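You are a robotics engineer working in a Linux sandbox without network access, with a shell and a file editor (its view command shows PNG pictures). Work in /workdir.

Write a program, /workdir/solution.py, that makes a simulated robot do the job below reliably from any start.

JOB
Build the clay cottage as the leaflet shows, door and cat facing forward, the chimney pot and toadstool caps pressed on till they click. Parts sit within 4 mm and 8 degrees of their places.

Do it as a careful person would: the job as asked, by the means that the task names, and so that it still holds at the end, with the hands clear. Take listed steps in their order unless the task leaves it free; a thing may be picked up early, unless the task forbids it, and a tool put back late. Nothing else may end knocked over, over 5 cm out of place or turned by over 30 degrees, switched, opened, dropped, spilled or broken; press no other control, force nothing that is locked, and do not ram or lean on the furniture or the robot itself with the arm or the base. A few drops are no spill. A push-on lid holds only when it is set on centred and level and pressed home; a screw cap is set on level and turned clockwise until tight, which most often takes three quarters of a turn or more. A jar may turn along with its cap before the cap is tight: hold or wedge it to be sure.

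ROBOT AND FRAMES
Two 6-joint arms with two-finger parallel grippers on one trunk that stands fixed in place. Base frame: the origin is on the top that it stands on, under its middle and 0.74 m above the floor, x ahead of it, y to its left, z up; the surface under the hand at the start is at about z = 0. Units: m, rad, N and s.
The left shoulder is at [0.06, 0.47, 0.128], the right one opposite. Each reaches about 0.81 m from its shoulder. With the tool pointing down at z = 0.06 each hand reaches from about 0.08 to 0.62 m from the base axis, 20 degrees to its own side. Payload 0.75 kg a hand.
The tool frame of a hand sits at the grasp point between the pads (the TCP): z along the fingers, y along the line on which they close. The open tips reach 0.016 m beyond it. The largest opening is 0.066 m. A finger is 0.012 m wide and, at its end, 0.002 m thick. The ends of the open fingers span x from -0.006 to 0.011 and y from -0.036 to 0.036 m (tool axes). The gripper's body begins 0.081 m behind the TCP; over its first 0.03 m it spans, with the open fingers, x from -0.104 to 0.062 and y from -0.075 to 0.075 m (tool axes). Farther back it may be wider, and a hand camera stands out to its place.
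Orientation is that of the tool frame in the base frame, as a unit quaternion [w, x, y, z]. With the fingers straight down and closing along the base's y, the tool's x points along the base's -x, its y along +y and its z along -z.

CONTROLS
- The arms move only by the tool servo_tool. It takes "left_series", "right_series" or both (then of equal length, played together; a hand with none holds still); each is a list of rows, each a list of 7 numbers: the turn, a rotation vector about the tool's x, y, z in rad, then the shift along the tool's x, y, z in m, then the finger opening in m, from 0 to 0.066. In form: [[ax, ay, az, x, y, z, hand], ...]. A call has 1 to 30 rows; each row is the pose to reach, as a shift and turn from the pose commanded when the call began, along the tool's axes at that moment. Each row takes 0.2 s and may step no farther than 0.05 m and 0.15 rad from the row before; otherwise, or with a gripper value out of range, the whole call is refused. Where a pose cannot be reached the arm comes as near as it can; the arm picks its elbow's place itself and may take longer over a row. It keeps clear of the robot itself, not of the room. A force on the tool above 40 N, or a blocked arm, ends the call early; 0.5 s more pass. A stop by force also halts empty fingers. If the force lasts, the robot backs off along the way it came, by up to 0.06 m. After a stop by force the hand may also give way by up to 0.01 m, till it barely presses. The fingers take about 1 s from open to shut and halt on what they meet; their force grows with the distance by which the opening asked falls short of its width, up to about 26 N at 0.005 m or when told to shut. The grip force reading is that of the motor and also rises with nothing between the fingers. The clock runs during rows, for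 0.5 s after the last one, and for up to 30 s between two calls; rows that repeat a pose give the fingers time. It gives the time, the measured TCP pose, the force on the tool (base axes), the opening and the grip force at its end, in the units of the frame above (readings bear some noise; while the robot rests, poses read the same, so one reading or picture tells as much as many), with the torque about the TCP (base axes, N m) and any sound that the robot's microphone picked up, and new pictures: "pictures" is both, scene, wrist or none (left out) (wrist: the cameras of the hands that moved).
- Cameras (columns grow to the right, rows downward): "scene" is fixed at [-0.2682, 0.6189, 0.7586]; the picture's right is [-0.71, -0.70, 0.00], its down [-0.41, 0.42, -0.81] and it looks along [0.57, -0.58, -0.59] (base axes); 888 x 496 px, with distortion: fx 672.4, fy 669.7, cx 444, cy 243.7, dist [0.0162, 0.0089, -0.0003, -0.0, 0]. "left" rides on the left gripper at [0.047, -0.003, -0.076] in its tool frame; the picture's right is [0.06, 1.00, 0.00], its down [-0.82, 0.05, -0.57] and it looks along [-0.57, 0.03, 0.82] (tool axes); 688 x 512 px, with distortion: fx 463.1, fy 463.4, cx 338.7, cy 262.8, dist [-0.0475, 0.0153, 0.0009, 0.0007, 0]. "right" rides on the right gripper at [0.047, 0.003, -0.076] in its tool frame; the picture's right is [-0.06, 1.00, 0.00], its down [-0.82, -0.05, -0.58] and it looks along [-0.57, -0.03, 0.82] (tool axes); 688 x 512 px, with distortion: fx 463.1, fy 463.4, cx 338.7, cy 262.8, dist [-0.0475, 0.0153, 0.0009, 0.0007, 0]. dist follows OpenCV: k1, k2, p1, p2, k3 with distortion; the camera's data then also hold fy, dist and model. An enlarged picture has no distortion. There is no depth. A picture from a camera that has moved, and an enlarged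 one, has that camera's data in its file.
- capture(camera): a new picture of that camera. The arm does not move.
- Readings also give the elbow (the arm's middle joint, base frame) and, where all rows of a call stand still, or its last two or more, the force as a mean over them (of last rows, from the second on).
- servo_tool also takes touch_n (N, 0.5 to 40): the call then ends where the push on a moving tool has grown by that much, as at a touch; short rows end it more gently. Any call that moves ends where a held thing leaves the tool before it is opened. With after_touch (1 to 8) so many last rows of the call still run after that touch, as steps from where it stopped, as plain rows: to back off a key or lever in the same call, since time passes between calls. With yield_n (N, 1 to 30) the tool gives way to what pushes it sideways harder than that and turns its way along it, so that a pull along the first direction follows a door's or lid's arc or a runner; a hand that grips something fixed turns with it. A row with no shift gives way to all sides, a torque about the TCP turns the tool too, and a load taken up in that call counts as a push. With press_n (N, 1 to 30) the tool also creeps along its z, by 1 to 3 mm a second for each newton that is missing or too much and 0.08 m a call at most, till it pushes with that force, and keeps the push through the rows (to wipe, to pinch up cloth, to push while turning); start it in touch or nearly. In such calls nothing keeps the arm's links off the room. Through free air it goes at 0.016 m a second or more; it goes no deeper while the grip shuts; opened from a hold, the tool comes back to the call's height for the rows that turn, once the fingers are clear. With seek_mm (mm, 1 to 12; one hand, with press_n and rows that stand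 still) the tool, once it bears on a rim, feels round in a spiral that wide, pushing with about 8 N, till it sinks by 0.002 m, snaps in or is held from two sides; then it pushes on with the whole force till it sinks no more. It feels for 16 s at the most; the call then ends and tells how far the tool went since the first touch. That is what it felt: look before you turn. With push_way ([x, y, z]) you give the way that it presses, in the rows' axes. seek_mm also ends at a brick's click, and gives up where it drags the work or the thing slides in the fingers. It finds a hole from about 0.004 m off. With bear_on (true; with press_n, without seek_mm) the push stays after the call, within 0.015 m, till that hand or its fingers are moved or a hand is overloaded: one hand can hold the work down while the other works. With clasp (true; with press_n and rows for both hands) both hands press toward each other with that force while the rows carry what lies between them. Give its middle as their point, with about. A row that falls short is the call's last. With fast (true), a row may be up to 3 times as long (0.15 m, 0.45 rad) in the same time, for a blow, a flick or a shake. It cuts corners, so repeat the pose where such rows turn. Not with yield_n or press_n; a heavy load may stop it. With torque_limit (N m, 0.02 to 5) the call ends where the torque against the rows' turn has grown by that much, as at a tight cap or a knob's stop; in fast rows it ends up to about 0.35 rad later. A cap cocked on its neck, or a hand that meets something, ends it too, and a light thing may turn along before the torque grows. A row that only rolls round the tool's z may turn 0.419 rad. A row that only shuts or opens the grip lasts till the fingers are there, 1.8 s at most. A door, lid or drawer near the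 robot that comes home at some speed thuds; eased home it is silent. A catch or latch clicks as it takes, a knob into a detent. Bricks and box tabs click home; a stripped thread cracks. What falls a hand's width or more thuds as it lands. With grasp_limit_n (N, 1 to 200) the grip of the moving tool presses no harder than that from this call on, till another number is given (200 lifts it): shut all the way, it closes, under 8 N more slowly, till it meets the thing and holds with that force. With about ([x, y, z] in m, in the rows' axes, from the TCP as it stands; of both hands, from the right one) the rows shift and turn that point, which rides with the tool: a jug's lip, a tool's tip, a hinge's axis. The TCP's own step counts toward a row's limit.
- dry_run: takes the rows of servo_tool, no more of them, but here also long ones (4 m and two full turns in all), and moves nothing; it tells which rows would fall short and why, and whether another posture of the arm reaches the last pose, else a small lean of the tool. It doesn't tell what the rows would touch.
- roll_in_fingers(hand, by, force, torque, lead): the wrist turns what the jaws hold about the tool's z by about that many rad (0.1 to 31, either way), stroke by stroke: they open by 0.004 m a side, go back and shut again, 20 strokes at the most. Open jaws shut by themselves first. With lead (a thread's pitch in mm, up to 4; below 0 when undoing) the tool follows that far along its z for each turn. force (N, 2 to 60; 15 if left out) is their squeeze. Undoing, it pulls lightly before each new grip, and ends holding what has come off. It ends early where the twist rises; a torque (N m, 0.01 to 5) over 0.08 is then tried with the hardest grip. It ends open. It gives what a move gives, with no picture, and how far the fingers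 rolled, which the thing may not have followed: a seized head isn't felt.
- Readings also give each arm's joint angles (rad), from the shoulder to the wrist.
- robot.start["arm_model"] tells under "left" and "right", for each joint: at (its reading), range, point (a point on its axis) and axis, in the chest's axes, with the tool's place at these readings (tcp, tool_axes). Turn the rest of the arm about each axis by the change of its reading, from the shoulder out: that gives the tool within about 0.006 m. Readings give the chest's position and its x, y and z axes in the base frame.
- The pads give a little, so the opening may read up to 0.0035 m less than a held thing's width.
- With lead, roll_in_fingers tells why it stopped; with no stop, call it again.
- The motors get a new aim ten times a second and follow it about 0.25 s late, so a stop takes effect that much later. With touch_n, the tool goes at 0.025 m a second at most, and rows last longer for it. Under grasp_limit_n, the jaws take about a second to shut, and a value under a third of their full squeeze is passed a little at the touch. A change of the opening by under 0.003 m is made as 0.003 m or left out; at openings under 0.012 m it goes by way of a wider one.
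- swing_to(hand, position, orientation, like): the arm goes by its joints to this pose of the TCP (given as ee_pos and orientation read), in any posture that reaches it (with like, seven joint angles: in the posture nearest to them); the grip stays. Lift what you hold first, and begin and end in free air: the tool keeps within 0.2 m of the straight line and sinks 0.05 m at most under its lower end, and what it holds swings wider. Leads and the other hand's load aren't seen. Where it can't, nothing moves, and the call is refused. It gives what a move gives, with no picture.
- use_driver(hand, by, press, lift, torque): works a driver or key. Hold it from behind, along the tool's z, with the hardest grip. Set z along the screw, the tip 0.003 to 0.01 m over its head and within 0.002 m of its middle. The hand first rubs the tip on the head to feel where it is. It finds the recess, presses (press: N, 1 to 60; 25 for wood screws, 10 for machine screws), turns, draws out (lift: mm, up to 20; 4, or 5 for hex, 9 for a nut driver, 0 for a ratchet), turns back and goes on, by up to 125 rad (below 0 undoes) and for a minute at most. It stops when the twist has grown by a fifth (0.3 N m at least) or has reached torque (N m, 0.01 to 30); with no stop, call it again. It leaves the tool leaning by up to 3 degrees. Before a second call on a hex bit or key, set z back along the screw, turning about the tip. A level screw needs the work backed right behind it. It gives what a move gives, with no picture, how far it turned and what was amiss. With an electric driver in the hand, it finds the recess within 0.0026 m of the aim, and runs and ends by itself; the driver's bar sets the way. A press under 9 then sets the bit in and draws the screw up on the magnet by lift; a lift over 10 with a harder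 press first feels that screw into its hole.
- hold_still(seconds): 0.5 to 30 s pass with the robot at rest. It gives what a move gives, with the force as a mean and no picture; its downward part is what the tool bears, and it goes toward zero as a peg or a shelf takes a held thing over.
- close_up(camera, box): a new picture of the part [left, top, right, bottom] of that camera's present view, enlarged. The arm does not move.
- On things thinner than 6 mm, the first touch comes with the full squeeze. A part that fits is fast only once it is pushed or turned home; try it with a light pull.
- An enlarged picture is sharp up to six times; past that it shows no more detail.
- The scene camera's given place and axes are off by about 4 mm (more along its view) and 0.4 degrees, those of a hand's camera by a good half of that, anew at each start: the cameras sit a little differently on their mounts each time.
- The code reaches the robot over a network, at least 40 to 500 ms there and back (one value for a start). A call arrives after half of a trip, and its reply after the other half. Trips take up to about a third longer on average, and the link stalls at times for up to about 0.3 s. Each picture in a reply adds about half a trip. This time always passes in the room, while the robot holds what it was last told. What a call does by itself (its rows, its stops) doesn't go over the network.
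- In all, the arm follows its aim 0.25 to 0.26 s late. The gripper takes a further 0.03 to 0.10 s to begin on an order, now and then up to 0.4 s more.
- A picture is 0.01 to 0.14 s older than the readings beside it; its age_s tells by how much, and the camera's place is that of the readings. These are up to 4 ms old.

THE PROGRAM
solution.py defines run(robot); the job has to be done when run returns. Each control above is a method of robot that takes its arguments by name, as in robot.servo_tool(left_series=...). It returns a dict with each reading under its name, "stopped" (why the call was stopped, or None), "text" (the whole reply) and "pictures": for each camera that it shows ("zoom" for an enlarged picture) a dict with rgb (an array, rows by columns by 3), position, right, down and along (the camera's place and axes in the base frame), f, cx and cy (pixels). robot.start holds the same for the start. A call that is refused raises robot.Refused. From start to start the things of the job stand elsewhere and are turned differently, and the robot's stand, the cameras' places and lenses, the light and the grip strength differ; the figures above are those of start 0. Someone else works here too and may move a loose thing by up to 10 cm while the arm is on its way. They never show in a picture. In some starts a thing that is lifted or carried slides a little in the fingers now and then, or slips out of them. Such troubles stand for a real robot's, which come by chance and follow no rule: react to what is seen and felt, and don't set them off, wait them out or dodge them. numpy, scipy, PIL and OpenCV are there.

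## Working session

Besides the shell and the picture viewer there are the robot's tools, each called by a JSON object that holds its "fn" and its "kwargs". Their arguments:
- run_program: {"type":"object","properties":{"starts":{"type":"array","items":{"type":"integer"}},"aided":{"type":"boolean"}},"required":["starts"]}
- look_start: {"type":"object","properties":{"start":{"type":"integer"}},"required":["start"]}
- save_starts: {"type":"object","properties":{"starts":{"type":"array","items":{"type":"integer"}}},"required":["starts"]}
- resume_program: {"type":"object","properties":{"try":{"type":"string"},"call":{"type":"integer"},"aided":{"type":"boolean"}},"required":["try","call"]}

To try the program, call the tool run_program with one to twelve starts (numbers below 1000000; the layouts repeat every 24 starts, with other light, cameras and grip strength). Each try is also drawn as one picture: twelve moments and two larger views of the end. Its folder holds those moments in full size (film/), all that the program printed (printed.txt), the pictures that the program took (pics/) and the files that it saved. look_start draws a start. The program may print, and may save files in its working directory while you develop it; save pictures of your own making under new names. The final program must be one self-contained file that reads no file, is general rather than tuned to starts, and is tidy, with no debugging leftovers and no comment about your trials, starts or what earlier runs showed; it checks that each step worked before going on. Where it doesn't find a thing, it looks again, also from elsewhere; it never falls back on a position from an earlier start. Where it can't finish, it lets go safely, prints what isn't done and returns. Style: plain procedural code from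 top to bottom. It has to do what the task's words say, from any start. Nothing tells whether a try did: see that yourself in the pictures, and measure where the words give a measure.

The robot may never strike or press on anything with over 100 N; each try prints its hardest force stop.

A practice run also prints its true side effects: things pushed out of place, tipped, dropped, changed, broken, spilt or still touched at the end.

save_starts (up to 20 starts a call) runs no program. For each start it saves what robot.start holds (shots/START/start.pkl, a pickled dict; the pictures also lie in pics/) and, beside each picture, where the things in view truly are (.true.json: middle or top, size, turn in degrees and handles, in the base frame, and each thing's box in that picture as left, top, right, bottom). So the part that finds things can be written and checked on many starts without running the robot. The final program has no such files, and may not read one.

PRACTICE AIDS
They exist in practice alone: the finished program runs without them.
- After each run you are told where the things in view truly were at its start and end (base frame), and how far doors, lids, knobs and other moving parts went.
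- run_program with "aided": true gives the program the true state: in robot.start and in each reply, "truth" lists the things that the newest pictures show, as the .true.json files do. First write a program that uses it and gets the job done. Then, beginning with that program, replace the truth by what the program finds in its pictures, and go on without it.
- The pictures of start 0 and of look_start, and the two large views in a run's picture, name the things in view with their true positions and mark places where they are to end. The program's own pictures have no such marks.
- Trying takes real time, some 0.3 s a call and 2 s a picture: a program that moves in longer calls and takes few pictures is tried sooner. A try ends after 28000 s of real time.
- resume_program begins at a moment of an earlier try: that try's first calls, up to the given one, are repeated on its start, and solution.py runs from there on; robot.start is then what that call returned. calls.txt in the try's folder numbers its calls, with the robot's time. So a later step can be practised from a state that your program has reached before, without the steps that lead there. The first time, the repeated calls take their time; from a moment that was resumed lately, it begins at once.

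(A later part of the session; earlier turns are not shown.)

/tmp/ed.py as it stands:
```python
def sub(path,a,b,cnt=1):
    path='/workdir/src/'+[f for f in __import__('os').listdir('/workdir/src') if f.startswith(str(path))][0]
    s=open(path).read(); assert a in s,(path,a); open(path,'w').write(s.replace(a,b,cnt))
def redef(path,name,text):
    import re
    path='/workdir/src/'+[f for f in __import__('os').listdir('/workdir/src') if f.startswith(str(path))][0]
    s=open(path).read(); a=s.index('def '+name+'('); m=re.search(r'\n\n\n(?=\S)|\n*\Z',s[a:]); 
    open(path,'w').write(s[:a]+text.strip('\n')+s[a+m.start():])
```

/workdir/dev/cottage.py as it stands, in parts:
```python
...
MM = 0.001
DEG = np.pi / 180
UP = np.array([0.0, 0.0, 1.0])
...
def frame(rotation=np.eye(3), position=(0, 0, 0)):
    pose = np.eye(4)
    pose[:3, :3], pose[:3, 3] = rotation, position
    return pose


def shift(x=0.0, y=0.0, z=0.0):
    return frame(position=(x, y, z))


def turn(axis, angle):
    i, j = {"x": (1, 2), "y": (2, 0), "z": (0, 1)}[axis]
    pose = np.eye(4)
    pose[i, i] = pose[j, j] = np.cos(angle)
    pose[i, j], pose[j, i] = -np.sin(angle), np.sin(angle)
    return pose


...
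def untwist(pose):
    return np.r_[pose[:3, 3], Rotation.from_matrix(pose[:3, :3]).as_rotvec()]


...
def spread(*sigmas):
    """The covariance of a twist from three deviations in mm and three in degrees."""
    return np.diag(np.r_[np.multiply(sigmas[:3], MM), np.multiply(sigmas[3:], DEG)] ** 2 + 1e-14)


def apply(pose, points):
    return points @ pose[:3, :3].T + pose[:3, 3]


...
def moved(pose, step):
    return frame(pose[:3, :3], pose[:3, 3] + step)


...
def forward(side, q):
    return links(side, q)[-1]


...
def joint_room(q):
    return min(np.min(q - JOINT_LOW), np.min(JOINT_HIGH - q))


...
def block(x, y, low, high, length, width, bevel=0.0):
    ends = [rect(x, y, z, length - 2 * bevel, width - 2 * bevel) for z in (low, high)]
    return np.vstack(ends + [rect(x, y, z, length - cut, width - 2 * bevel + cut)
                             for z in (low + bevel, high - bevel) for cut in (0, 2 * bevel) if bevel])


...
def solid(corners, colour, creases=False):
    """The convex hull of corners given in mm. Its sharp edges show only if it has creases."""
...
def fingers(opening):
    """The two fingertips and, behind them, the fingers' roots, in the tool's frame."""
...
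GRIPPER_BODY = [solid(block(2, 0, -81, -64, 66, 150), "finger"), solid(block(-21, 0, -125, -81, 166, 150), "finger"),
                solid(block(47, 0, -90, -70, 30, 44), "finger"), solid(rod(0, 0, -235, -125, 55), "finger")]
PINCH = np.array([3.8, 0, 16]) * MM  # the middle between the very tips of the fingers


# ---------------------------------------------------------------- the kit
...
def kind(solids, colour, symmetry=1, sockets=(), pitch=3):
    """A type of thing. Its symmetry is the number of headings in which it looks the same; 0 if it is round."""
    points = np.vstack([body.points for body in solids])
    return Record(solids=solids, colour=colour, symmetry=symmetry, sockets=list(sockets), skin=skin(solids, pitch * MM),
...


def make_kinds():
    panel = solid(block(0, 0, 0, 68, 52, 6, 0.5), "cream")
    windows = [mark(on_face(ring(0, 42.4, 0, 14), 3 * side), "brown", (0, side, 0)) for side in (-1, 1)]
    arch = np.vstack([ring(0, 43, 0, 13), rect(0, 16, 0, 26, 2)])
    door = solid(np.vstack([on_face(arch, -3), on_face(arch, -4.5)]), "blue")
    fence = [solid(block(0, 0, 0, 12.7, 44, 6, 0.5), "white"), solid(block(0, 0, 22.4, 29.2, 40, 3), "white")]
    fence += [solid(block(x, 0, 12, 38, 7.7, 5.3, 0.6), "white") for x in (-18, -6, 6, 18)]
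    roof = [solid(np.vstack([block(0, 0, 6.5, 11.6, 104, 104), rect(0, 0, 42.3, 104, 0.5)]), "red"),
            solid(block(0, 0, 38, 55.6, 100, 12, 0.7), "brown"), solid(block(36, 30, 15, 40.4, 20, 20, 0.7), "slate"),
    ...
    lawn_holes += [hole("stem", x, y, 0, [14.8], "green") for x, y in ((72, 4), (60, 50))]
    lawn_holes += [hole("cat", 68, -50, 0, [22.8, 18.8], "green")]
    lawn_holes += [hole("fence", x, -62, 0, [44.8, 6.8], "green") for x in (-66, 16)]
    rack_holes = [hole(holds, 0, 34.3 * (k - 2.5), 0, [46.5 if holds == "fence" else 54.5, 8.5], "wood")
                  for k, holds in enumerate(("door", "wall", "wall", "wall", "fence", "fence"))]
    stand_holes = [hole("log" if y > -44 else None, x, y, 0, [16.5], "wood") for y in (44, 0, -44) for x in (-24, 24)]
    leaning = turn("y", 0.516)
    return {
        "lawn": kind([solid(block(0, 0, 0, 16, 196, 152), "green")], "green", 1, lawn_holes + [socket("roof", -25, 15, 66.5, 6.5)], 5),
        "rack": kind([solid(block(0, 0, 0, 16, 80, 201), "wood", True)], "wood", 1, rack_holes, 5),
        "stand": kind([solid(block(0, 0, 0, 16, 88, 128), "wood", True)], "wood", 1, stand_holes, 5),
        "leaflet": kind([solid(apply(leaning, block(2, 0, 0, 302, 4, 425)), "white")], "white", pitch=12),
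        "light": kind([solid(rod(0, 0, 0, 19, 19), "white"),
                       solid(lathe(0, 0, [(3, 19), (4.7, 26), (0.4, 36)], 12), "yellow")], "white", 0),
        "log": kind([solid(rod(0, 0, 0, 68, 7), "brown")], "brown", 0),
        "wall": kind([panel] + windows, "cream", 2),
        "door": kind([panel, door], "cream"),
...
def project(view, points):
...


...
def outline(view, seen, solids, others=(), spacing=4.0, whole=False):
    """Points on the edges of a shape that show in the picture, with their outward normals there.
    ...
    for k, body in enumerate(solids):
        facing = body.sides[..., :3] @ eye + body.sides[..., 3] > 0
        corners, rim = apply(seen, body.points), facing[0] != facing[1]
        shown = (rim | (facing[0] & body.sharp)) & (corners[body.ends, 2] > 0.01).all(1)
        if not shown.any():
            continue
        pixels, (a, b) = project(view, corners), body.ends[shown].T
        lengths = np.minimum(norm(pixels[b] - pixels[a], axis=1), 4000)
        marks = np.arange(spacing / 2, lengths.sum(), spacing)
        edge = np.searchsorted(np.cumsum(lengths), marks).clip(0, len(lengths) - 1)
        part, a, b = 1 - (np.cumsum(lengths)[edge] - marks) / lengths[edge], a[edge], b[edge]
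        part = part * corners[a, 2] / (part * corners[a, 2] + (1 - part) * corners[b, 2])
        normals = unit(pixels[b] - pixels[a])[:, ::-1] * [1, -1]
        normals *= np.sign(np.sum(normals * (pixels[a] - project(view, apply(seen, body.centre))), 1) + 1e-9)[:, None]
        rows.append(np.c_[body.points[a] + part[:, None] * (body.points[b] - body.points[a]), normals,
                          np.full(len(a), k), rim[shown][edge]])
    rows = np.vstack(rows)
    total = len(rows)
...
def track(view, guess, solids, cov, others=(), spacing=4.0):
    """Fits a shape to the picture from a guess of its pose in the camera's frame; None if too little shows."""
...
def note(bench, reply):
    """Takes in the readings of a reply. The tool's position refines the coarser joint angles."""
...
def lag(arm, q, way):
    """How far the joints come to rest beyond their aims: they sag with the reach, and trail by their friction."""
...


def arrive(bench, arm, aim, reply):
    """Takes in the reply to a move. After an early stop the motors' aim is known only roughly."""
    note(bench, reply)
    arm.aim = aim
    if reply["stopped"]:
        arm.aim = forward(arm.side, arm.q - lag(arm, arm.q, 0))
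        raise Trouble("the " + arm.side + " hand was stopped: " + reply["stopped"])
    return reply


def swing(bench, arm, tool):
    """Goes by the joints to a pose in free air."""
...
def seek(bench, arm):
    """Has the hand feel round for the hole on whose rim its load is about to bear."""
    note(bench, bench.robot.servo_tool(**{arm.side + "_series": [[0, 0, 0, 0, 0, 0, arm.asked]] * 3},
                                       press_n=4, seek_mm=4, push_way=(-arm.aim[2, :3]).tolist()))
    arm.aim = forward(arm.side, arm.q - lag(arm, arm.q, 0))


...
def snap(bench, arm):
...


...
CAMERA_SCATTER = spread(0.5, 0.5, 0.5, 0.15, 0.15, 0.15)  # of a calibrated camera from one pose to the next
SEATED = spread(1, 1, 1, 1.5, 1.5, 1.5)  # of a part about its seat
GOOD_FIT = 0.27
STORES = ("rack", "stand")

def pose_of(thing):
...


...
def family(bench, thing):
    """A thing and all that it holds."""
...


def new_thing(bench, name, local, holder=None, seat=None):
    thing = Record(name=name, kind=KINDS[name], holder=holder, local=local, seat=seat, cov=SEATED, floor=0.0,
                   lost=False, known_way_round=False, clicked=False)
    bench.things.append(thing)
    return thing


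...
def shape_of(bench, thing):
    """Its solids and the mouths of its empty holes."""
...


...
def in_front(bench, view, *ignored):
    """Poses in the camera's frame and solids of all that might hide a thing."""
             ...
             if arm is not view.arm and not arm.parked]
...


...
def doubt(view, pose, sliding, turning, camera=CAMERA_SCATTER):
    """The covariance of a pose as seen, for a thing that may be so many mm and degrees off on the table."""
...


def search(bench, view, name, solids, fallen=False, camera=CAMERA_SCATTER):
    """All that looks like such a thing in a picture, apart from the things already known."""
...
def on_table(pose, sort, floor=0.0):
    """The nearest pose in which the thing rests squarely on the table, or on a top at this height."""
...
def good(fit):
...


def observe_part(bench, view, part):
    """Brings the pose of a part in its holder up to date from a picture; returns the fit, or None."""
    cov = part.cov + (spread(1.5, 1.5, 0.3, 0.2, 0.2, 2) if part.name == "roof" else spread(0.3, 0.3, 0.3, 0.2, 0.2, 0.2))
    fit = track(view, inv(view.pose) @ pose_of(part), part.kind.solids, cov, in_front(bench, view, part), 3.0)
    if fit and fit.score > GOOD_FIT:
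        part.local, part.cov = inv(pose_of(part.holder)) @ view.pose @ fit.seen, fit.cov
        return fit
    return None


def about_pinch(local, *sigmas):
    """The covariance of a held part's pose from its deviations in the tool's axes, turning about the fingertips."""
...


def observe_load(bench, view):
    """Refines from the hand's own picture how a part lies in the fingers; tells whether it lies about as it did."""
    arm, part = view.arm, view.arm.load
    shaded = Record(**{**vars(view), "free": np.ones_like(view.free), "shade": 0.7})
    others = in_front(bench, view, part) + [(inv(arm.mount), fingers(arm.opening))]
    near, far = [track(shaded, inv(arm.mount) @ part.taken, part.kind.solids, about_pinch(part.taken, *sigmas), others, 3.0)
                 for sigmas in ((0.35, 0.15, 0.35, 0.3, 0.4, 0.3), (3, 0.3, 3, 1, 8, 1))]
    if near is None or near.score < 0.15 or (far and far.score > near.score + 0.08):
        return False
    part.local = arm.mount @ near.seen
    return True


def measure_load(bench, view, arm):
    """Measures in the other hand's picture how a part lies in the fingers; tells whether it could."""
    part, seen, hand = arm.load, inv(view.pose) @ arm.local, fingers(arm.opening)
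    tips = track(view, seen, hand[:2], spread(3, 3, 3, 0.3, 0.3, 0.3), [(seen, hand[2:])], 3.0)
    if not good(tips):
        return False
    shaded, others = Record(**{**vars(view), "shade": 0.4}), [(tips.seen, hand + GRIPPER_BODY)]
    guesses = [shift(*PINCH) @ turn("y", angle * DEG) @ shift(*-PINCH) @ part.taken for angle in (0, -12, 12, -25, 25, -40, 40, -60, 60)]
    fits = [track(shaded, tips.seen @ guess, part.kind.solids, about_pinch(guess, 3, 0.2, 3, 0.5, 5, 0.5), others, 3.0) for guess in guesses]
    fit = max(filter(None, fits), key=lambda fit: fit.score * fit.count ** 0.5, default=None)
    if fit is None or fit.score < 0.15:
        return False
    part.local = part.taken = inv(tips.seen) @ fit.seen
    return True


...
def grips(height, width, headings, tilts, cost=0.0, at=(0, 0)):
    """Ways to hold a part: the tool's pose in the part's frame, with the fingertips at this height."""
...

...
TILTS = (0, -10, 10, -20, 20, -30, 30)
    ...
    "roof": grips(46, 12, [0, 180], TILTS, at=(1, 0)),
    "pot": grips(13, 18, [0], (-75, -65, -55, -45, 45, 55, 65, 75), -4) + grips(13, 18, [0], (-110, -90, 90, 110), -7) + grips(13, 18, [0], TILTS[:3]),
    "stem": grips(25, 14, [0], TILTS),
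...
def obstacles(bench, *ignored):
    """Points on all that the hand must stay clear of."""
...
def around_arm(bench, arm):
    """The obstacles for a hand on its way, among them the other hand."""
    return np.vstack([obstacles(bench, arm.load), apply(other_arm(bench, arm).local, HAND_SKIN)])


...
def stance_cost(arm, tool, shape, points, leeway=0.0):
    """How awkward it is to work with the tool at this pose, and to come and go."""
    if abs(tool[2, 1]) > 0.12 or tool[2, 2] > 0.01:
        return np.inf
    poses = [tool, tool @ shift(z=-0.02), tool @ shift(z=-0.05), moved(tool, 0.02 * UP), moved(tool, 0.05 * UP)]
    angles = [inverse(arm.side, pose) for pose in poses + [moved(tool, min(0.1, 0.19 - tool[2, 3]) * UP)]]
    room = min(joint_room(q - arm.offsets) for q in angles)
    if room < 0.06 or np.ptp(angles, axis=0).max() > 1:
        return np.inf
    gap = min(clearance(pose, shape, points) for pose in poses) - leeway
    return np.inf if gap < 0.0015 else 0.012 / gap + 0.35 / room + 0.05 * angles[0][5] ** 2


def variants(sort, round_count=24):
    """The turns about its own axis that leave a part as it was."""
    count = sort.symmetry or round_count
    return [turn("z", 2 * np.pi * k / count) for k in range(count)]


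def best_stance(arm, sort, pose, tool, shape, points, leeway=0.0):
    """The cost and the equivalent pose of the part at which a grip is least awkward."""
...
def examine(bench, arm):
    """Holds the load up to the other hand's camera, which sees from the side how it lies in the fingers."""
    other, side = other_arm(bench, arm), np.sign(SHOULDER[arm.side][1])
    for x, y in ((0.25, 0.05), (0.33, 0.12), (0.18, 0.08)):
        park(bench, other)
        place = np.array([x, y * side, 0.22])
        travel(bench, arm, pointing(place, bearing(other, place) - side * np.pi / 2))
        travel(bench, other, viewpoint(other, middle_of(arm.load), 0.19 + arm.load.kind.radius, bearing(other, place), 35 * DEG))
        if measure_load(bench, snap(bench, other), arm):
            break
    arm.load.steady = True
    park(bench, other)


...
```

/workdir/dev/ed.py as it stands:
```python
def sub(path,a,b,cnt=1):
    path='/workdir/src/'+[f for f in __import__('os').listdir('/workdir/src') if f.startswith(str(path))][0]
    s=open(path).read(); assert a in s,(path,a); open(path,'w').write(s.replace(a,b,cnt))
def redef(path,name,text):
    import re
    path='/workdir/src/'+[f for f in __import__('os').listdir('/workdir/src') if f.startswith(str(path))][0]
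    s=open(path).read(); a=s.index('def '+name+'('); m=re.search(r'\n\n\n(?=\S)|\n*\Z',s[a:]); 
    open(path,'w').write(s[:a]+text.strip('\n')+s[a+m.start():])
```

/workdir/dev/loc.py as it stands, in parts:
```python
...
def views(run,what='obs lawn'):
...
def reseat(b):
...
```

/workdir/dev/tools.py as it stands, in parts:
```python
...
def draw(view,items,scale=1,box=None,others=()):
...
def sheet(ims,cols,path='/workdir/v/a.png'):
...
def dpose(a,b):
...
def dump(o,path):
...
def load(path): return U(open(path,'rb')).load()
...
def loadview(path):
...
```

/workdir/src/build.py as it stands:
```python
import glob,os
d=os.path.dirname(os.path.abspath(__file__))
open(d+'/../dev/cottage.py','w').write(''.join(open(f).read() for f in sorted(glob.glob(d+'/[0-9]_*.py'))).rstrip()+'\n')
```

View /workdir/v/a.png

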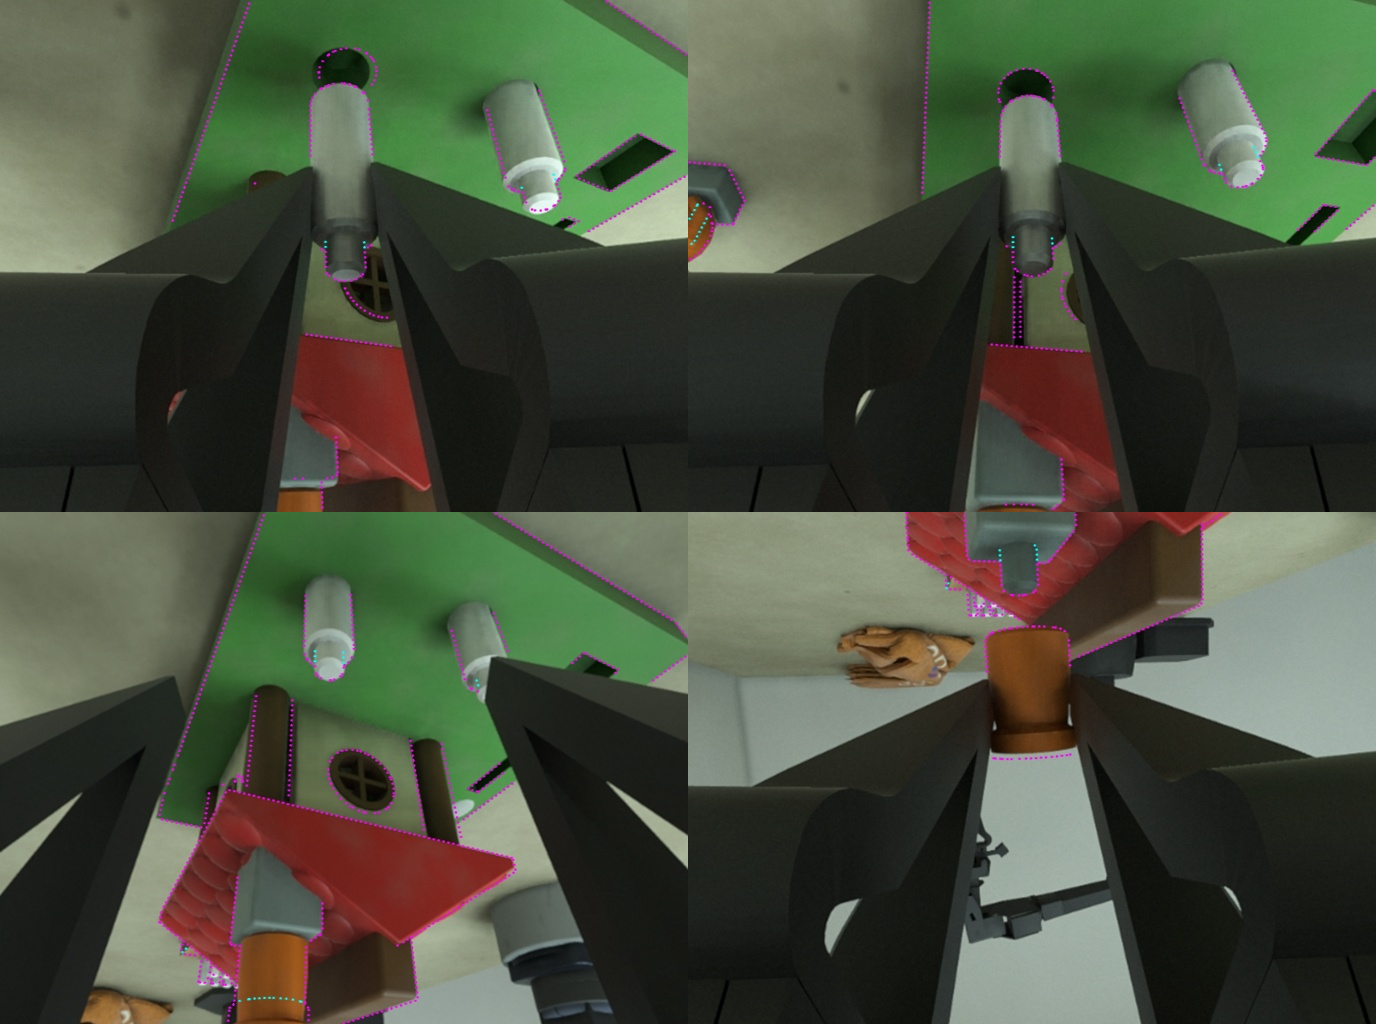

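```bash
cd /workdir; cat > /tmp/b.py <<'E'
import sys; sys.path.insert(0,'/workdir/dev')
from loc import *
rnd=np.random.default_rng(1)
plain=KINDS['lawn'].solids; creased=[solid(block(0,0,0,16,196,152),'green',True)]
out=[]
for run in sys.argv[2:]:
    for f in views('runs/'+run):
        b,v=loadview(f); lawn=the(b,'lawn'); reseat(b)
        if lawn.lost: continue
        holes=shape_of(b,lawn)[1:]; oth=in_front(b,v,lawn)
        if not holes or len(outline(v,inv(v.pose)@lawn.local,holes,oth).points)<15: continue
        p0=on_table(lawn.local,lawn.kind); pose=moved(p0,np.r_[rnd.normal(size=2)*.0015,0]); guess,cov=inv(v.pose)@pose,doubt(v,pose,2,1.5)
        tip=apply(inv(lawn.local),apply(v.arm.local,PINCH)); tip[2]=.016; row=[]
        for shape in (plain+holes,creased+holes,plain+holes*3,creased+holes*3):
            fit=track(v,guess,shape,cov,oth)
            if not fit: break
            h=track(v,fit.seen,holes,np.eye(6)*1e-14,oth)
            row.append([fit.score,h.score if h else np.nan,*apply(v.pose@fit.seen,tip)])
        if len(row)==4: out.append((f,np.array(row)))
pickle.dump(out,open(sys.argv[1],'wb'))
E
(python3 /tmp/b.py /tmp/o1 022_start7 022_start0 022_start1 & python3 /tmp/b.py /tmp/o2 022_start2 022_start4 022_start5; wait); python3 - <<'E'
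import pickle,numpy as np
np.set_printoptions(precision=2,suppress=True,linewidth=200)
o=pickle.load(open('/tmp/o1','rb'))+pickle.load(open('/tmp/o2','rb')); A=np.array([x[1] for x in o]); print(len(A),np.nanmean(A[:,:,:2],0).T, np.percentile(A[:,:,0],[0,2,10],axis=0))
loss=np.nanmax(A[:,:,1],1)[:,None]-A[:,:,1]; print((loss>.05).sum(0),(loss>.15).sum(0))
for (f,a),l in zip(o,loss):
    if l.max()>.1: print(f[9:],a[:,0],a[:,1],np.linalg.norm(a[:,2:4]-a[np.argmin(l),2:4],axis=1)*1e3)
E
```

```text
331 [[0.61 0.6  0.63 0.62]
 [0.64 0.65 0.65 0.65]] [[0.29 0.32 0.36 0.35]
 [0.41 0.38 0.4  0.4 ]
 [0.47 0.45 0.46 0.45]]
[7 1 1 0] [3 1 0 0]
start7/ov/568.pkl [0.45 0.43 0.54 0.52] [0.42 0.67 0.67 0.67] [2.54 0.01 1.08 0.  ]
start0/ov/466.pkl [0.48 0.35 0.51 0.42] [0.4  0.42 0.48 0.59] [0.98 0.88 0.76 0.  ]
start4/ov/692.pkl [0.5  0.52 0.62 0.59] [0.58 0.68 0.68 0.68] [1.34 0.06 0.01 0.  ]
```

```bash
cd /workdir; cp -r src /tmp/src_022; cat > /tmp/e.py <<'E'
import sys; sys.path.insert(0,'/workdir/dev')
from ed import *
sub(2,'''"lawn": kind([solid(block(0, 0, 0, 16, 196, 152), "green")]''','''"lawn": kind([solid(block(0, 0, 0, 16, 196, 152), "green", True)]''')
sub(3,'''        marks = np.arange(spacing / 2, lengths.sum(), spacing)
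''','''        pitch = spacing / 2.5 if body.colour.startswith("hole in ") else spacing
        marks = np.arange(pitch / 2, lengths.sum(), pitch)
''')
sub(4,'''    arm.aim = forward(arm.side, arm.q - lag(arm, arm.q, 0))


def set_fingers''','''    swing(bench, arm, arm.local)


def set_fingers''')
sub(4,'''"""Has the hand feel round for the hole on whose rim its load is about to bear."""''','''"""Has the hand feel round for the hole on whose rim its load is about to bear, and then stop pushing."""''')
sub(5,'''SEATED = spread(1, 1, 1, 1.5, 1.5, 1.5)  # of a part about its seat
''','''SEATED = spread(1, 1, 1, 1.5, 1.5, 1.5)  # of a part about a roomy seat
SNUG = spread(0.4, 0.4, 0.3, 0.6, 0.6, 0.6)  # of a part about its seat in the cottage
''')
sub(5,'seat=seat, cov=SEATED, floor=0.0,','seat=seat, floor=0.0,')
redef(5,'observe_part','''
def offset(part, local):
    """How far a part at this pose in its holder is from its place: the distance of its middle, and the angle."""
    place = moved(part.seat.seat, part.seat.tight * (not part.clicked) * UP)
    wrong = min((untwist(shift(*-part.kind.centre) @ inv(place @ spin) @ local @ shift(*part.kind.centre))
                 for spin in variants(part.kind, 360)), key=lambda step: norm(step[3:]))
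    return norm(wrong[:3]), norm(wrong[3:])


def out_of_place(part, local):
    distance, angle = offset(part, local)
    return distance > (0.0022 if part.name == "roof" else 0.0035) or angle > (4 if part.name == "roof" else 7) * DEG


def fit_part(bench, view, part, local, cov):
    shaded = Record(**{**vars(view), "shade": 0.4})
    return track(shaded, inv(view.pose) @ pose_of(part.holder) @ local, part.kind.solids, cov, in_front(bench, view, part), 3.0)


def observe_part(bench, view, part):
    """Looks for a part in its holder and returns the best fit. In a snug seat it can only be in place or well out of it."""
    snug = part.name != "roof" and part.holder.name not in STORES
    fit = fit_part(bench, view, part, part.local, SNUG) if snug else None
    if not good(fit):
        roomy = spread(2.5, 2.5, 0.6, 0.7, 0.7, 3) if part.name == "roof" else SEATED * (4 if snug else 1)
        fit = fit_part(bench, view, part, part.local, roomy)
        if good(fit):
            local = inv(pose_of(part.holder)) @ view.pose @ fit.seen
            part.local = local if not snug or out_of_place(part, local) else part.local
    return fit
''')
redef(5,'observe_load','''
def own_look(bench, view):
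    """A hand's picture of its own load: the picture, the tool's pose in it and all that may hide the load."""
    arm = view.arm
    hiding = in_front(bench, view, *family(bench, arm.load)) + [(inv(arm.mount), fingers(arm.opening))]
    return Record(**{**vars(view), "free": np.ones_like(view.free), "shade": 0.7}), inv(arm.mount), hiding


def fit_load(part, looks, local, sigmas):
    """Fits a held part to one picture after the other; returns the sum of the scores and its pose in the tool's frame."""
    cov, worth = about_pinch(local, *sigmas), 0.0
    for view, tool, hiding in looks:
        fit = track(view, tool @ local, part.kind.solids, cov, hiding, 3.0)
        if fit and fit.score > 0.12:
            local, worth = inv(tool) @ fit.seen, worth + fit.score
            cov = fit.cov + about_pinch(local, *STEADY)
    return worth, local


def observe_load(bench, view):
    """Refines from the hand's own picture how a part lies in the fingers; tells whether it lies about as it did."""
    part, looks = view.arm.load, [own_look(bench, view)]
    worth, local = fit_load(part, looks, part.taken, STEADY)
    if worth < 0.15 or fit_load(part, looks, part.taken, (3, 0.15, 3, 0.3, 8, 0.3))[0] > worth + 0.1:
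        return False
    part.local = local
    return True
''')
sub(5,'''GOOD_FIT = 0.27
''','''STEADY = (0.35, 0.15, 0.35, 0.3, 0.4, 0.3)  # the deviations of a part that has not moved in the fingers
GOOD_FIT = 0.27
''')
redef(5,'measure_load','''
def measure_load(bench, own, side):
    """Measures in a hand's own picture and one from the side how a part lies in the fingers; tells whether it could."""
    part, tool, hand = own.arm.load, inv(side.pose) @ own.arm.local, fingers(own.arm.opening)
    tips = track(side, tool, hand[:2], spread(3, 3, 3, 0.3, 0.3, 0.3), [(tool, hand[2:])], 3.0)
    if not good(tips):
        return False
    looks = [(Record(**{**vars(side), "shade": 0.4}), tips.seen @ shift(z=-PAD_OVERHANG), [(tips.seen, hand + GRIPPER_BODY)]), own_look(bench, own)]
    guesses = [shift(*PINCH) @ turn("y", angle * DEG) @ shift(*-PINCH) @ part.taken for angle in (0, -12, 12, -25, 25, -40, 40, -60, 60)]
    worth, local = fit_load(part, looks, part.taken, STEADY)
    fits = [fit_load(part, looks[::way], guess, (3, 0.1, 3, 0.2, 5, 0.2)) for guess in guesses for way in (1, -1)]
    fits = [fit_load(part, looks, guess, STEADY) for _, guess in sorted(fits, key=lambda fit: -fit[0])[:4]]
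    best = max(fits, key=lambda fit: fit[0])
    if best[0] > max(1.2 * worth, 0.55):
        part.local = part.taken = best[1]
    return max(best[0], worth) > 0.55
''')
sub(2,'''# the middle between the very tips of the fingers
''','''# the middle between the very tips of the fingers
PAD_OVERHANG = 1.5 * MM  # how much longer than this the fingers look from the side
''')
sub(6,'''(-75, -65, -55, -45, 45, 55, 65, 75), -4) + grips(13, 18, [0], (-110, -90, 90, 110), -7) + grips(13, 18, [0], TILTS[:3]),''',
      '''(-75, -65, -55, -45), -4) + grips(13, 18, [0], (-110, -90), -7) + grips(13, 18, [0], TILTS[:3] + (45, 55)),''')
sub(6,'''    room = min(joint_room(q - arm.offsets) for q in angles)
    if room < 0.06 or np.ptp(angles, axis=0).max() > 1:''','''    room, stretch = min(joint_room(q - arm.offsets) for q in angles), max(1.05 - angles[4][2], 0)
    if room < 0.06 or stretch > 0.4 or np.ptp(angles, axis=0).max() > 1:''')
sub(6,'0.35 / room + 0.05 * angles[0][5] ** 2','0.35 / room + 80 * stretch ** 2 + 0.05 * angles[0][5] ** 2')
sub(6,'obstacles(bench, arm.load), apply(other','obstacles(bench, *(family(bench, arm.load) if arm.load else ())), apply(other')
sub(6,'''def variants(sort, round_count=24):
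    """The turns about its own axis that leave a part as it was."""
    count = sort.symmetry or round_count
    return [turn("z", 2 * np.pi * k / count) for k in range(count)]


''','')
sub(2,'''def make_kinds():''','''def variants(sort, round_count=24):
    """The turns about its own axis that leave a part as it was."""
    count = sort.symmetry or round_count
    return [turn("z", 2 * np.pi * k / count) for k in range(count)]


def make_kinds():''')
sub(7,'measure_load(bench, snap(bench, other), arm)','measure_load(bench, snap(bench, arm), snap(bench, other))')
E
python3 /tmp/e.py; python3 src/build.py; cat > dev/side.py <<'E'
import sys; sys.path.insert(0,'/workdir/dev')
from loc import *
for run in sys.argv[1:]:
    L=open('runs/'+run+'/log.txt').read().split('\n'); own=None; out=[]; fresh=False
    for i,l in enumerate(L):
        if l.startswith('  pick'): fresh=True
        if l.startswith('    load'): own=int(re.search(r'#(\d+)',L[i-1]).group(1))
        if 'SIDE' in l:
            big=max(map(abs,map(float,re.findall(r'-?\d+\.\d*',l.split('vs')[1]))))>4
            if (fresh or big) and (big or 'log' not in l and 'roof' not in l):
                b,v=loadview('runs/%s/ov/%d.pkl'%(run,own)); b2,s=loadview('runs/%s/ov/%s.pkl'%(run,re.search(r'#(\d+)',L[i-1]).group(1)))
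                a=v.arm
                if not a.load: continue
                # the holder's pose at the time of the side picture
                calls=pickle.load(open('runs/'+run+'/calls.pkl','rb')); b.clicks=0; note(b,calls[s.n-1][2]); x=a.load.taken.copy()
                W=[]; f0=C.fit_load
                def fl(*k): r=f0(*k); W.append(r); return r
                C.fit_load=fl; ok=measure_load(b,v,s); C.fit_load=f0; best=max(W[-4:],key=lambda r:r[0])
                print(run[4:],s.n,a.load.name,ok,'same %.2f best %.2f'%(W[0][0],best[0]),dpose(x,best[1]),'CHANGED' if norm(x-a.load.taken)>0 else '','' if fresh else 'old:'+l.split('vs')[1])
            fresh=False
E
(python3 dev/side.py 022_start7 022_start0 022_start1 > /tmp/l1 &  python3 dev/side.py 022_start2 022_start4 022_start5 > /tmp/l2; wait); cat /tmp/l1 /tmp/l2 | wc -l; cat /tmp/l1 /tmp/l2 | awk '$4=="False"||/CHANGED/||/old/||$8>1.1*$6||/pot/' | sed 's/  */ /g'
```

```text
90
start7 281 wall True same 0.42 best 0.74 [-4.3 0.6 -4.5] [ 0.3 2.8 -0.4] CHANGED 
start7 461 pot True same 0.88 best 1.06 [ 1.2 -0.4 0.2] [-0.2 -4.5 -0. ] CHANGED 
start7 561 stem True same 0.58 best 0.74 [-3.3 0.2 -0.4] [ 0.2 6.5 -0.1] CHANGED old: taken [-4.5 -0. 1.1] [-0. 8.7 0. ] 
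start7 843 cap True same 1.05 best 1.31 [ 0.2 0.1 -1.4] [-0.1 3.7 0. ] CHANGED old: taken [-0.4 -0. -0.2] [-0. 4.5 0. ] 
start0 398 pot True same 0.84 best 0.90 [-0. -0. 0.5] [-0.2 -1.3 0. ] 
start0 451 pot True same 0.81 best 0.91 [ 0.8 -0. 0.7] [-0.3 1.9 0. ] 
start0 718 fence False same 0.38 best 0.38 [ 0. -0.5 0.2] [-0.6 -0.2 0.1] 
start0 762 fence False same 0.37 best 0.37 [-0.1 0.4 -0. ] [-0.6 -0.1 -0. ] 
start0 766 fence False same 0.37 best 0.37 [-0.1 0.4 -0. ] [-0.6 -0.1 -0. ] old: taken [ 0. -5.3 7.1] [-3.8 -0. 0. ] 
start1 209 door True same 0.57 best 0.63 [ 0.4 -0.2 -0.3] [-0.1 0.1 -0.4] 
start1 485 pot True same 1.08 best 1.09 [-0.2 0.3 -0.1] [0.2 1.2 0. ] 
start2 409 pot True same 0.95 best 1.06 [ 0.4 -0.2 1.1] [-0.8 2.1 0. ] 
start4 492 pot True same 0.91 best 0.99 [1.1 0.3 0. ] [ 0.3 -1.8 0. ] 
start4 549 pot True same 0.94 best 1.09 [0.8 0.1 0.9] [-0.3 0.8 -0. ] 
start4 624 stem True same 0.89 best 0.98 [ 0.7 0.1 -0.6] [-0.2 -0.3 0. ] 
start5 197 door True same 0.40 best 0.70 [-0.5 0.2 -3.8] [ 0.2 0.6 -0.6] CHANGED 
start5 307 wall True same 0.37 best 0.90 [27. -0.5 5.1] [ -0.7 -26.6 0.3] CHANGED old: taken [27.5 0.7 6.6] [ 0.6 -26.9 -0. ] 
start5 315 wall True same 0.48 best 0.87 [-5. -1. -1.3] [-0.9 3.1 0.4] CHANGED old: taken [-4.8 0.3 -0.3] [ 0.2 4.2 -0.4] 
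start5 348 wall True same 0.36 best 0.70 [-4.6 0.6 -3.5] [ 0.2 2.7 -0.5] CHANGED 
start5 495 pot True same 0.94 best 0.95 [ 0.2 -0.4 -0.7] [-0.8 -0.6 -0.1] 
start5 511 pot True same 0.70 best 0.98 [-2.8 -0.3 -0.8] [-0.1 10.5 -0.1] CHANGED old: taken [-1.5 0. -0.5] [ 0.1 11.9 -0.1] 
start5 518 pot True same 0.85 best 0.96 [-1.1 -0.4 -0.8] [-0.5 -2. -0. ] old: taken [1.1 0. 0.6] [ 0.1 -9.3 0.1] 
start5 537 pot True same 0.62 best 0.94 [-2.5 -0.3 -1.2] [-0.5 7.1 -0.1] CHANGED old: taken [-0.6 0. -0.3] [ 0.2 7.5 -0.1] 
start5 757 cat True same 0.69 best 0.82 [-0.1 -0.1 0.1] [-0.6 0.2 -0. ] 
start5 784 cat True same 0.73 best 0.91 [-0.2 -0.1 -0.2] [-0.2 0.4 0.2] CHANGED 
start5 816 fence True same 0.61 best 0.73 [-0.2 0.5 -2.6] [ 0.8 0. -0.1] 
```

```bash
cd /workdir; cat > /tmp/a.py <<'E'
import sys; sys.path.insert(0,'/workdir/dev')
from loc import *
ims=[]
for run,own,n in (('022_start7',0,281),('022_start5',0,197),('022_start5',0,348),('022_start5',0,816)):
    L=open('runs/'+run+'/log.txt').read().split('\n'); i=[k for k,l in enumerate(L) if 'snap #%d '%n in l][0]; j=max(k for k in range(i) if L[k].startswith('    load')); own=int(re.search(r'#(\d+)',L[j-1]).group(1))
    b,v=loadview('runs/%s/ov/%d.pkl'%(run,own)); b2,s=loadview('runs/%s/ov/%d.pkl'%(run,n)); a=v.arm; calls=pickle.load(open('runs/'+run+'/calls.pkl','rb')); b.clicks=0; note(b,calls[n-1][2]); x=a.load.taken.copy()
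    tool=inv(s.pose)@a.local; hand=fingers(a.opening); tips=track(s,tool,hand[:2],spread(3,3,3,.3,.3,.3),[(tool,hand[2:])],3.)
    u=project(s,apply(tips.seen,PINCH)).astype(int); box=(max(u[0]-110,0),max(u[1]-140,0),u[0]+110,u[1]+60)
    ims.append(draw(s,[(tips.seen,hand[:2]),(tips.seen@shift(z=-.0015)@x,a.load.kind.solids)],3,box))
    print(*[l[:150] for l in L[i+1:i+22] if 'load' in l or 'TOUCH' in l][:7],sep='\n'); print()
sheet(ims,2)
E
python3 /tmp/a.py
```

```text
    load wall True w4.8 | s0.42 n122 sh0.35 st1.4 [-0.2  0.1 -0.2] [-0.1 -0.   0.2] | s0.40 n120 sh0.34 st1.0 [ 5.4 -0.  -1.1] [-0.2 -5.3  0.1]
    load wall True w4.8 | s0.48 n122 sh0.35 st1.6 [-0.   0.1 -0.4] [-0.1 -0.1  0.1] | s0.52 n120 sh0.34 st1.1 [ 6.3 -0.  -1.3] [-0.2 -6.  -0. ]
      glide #291 TOUCH by [ 0.3  0.4 -5.8] miss [-0.5  0.1  0.6] F [0.7, -1.5, 2.4] 
      glide #292 TOUCH by [ 0.5 -0.1 -3.1] miss [-0.8  0.1 -0.1] F [-0.3, -0.1, 1.3] 
      glide #293 TOUCH by [ 0.8 -0.1 -2.4] miss [-0.5 -0.   0.1] F [0.0, -0.1, 1.3] 
      glide #294 TOUCH by [ 0.5  0.  -2.1] miss [-0.1 -0.5  1.2] F [0.0, -2.0, 7.3] 
      glide #295 TOUCH by [ 0.1  0.5 -2.7] miss [ 0.1 -1.3  2.8] F [-0.9, -0.1, 6.8] 

    load door True w4.8 | s0.54 n133 sh0.50 st1.4 [-0.1  0.4 -0.1] [ 0.4 -0.  -0. ] | s0.44 n134 sh0.50 st1.7 [ 0.1 -1.9 -0.2] [-1.6 -0.3 -0.1]
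    load door True w4.8 | s0.62 n134 sh0.50 st1.4 [-0.2  0.4 -0.1] [ 0.4  0.1 -0.1] | s0.52 n128 sh0.49 st1.8 [-3.3 -1.9 -1.2] [-1.7  2.7  0.1]
      glide #209 TOUCH by [-0.1  0.1 -4.6] miss [-0.4 -0.1 -0.2] F [1.1, 1.6, 2.0] 
      glide #210 TOUCH by [ 0.4  0.1 -2.3] miss [0.1 0.4 0.5] F [0.4, -0.2, 3.0] 
      glide #211 TOUCH by [-0.1 -0.4 -3. ] miss [0.1 0.4 0.3] F [-0.3, 0.1, 2.7] 
      glide #212 TOUCH by [-0.1 -0.4 -2.3] miss [0.2 0.5 0.4] F [-0.3, 0.9, 2.3] 
      glide #214 TOUCH by [ 2.8 -0.  14.7] miss [ 0.  -0.6 -0.2] F [-0.9, 0.5, -3.0] 

    load wall True w4.8 | s0.32 n123 sh0.35 st1.5 [ 0.1  0.1 -0.3] [-0.1 -0.   0.1] | s0.35 n112 sh0.33 st1.5 [ 6.8 -0.1 -3.4] [-0.3 -5.7 -0.1]
    load wall True w4.8 | s0.39 n123 sh0.35 st1.7 [ 0.2  0.1 -0.3] [-0.1 -0.1  0.1] | s0.43 n117 sh0.34 st1.4 [ 4.1 -0.1 -3.1] [-0.3 -4.7 -0.1]
      glide #358 TOUCH by [ 0.   0.7 -6.1] miss [-0.1 -0.3  0.6] F [-0.2, -1.1, 2.2] 
      glide #359 TOUCH by [ 0.1  0.3 -3.1] miss [-0.2 -0.   0.2] F [0.2, -0.5, 2.9] 
      glide #360 TOUCH by [ 0.2  0.  -2.7] miss [-0.1 -0.5  0.4] F [-0.4, -1.1, 2.1] 
      glide #361 TOUCH by [ 0.1  0.5 -2.4] miss [-0.1 -1.3  1.6] F [-0.9, -1.7, 7.1] 
      glide #362 TOUCH by [ 0.1  1.3 -3.1] miss [ 0.1 -1.4  3.1] F [-1.2, 0.3, 8.2] 

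    load fence True w43.0 | s0.39 n383 sh0.60 st3.4 [-0.3 -0.3 -0.6] [-0.9  0.1  0.2] | s0.38 n386 sh0.60 st1.0 [-0.2 -0.1 -1.3] [-1.8  0.   0.3]
    load fence True w43.0 | s0.38 n384 sh0.60 st3.2 [-0.2 -0.2 -0.6] [-0.8 -0.   0.2] | s0.38 n385 sh0.60 st1.0 [-0.2 -0.2 -1.3] [-2.   0.   0.3]
      glide #831 TOUCH by [-0.4  0.8 -7.2] miss [-0.4 -0.5  1.1] F [1.7, -1.8, 2.9] 
```

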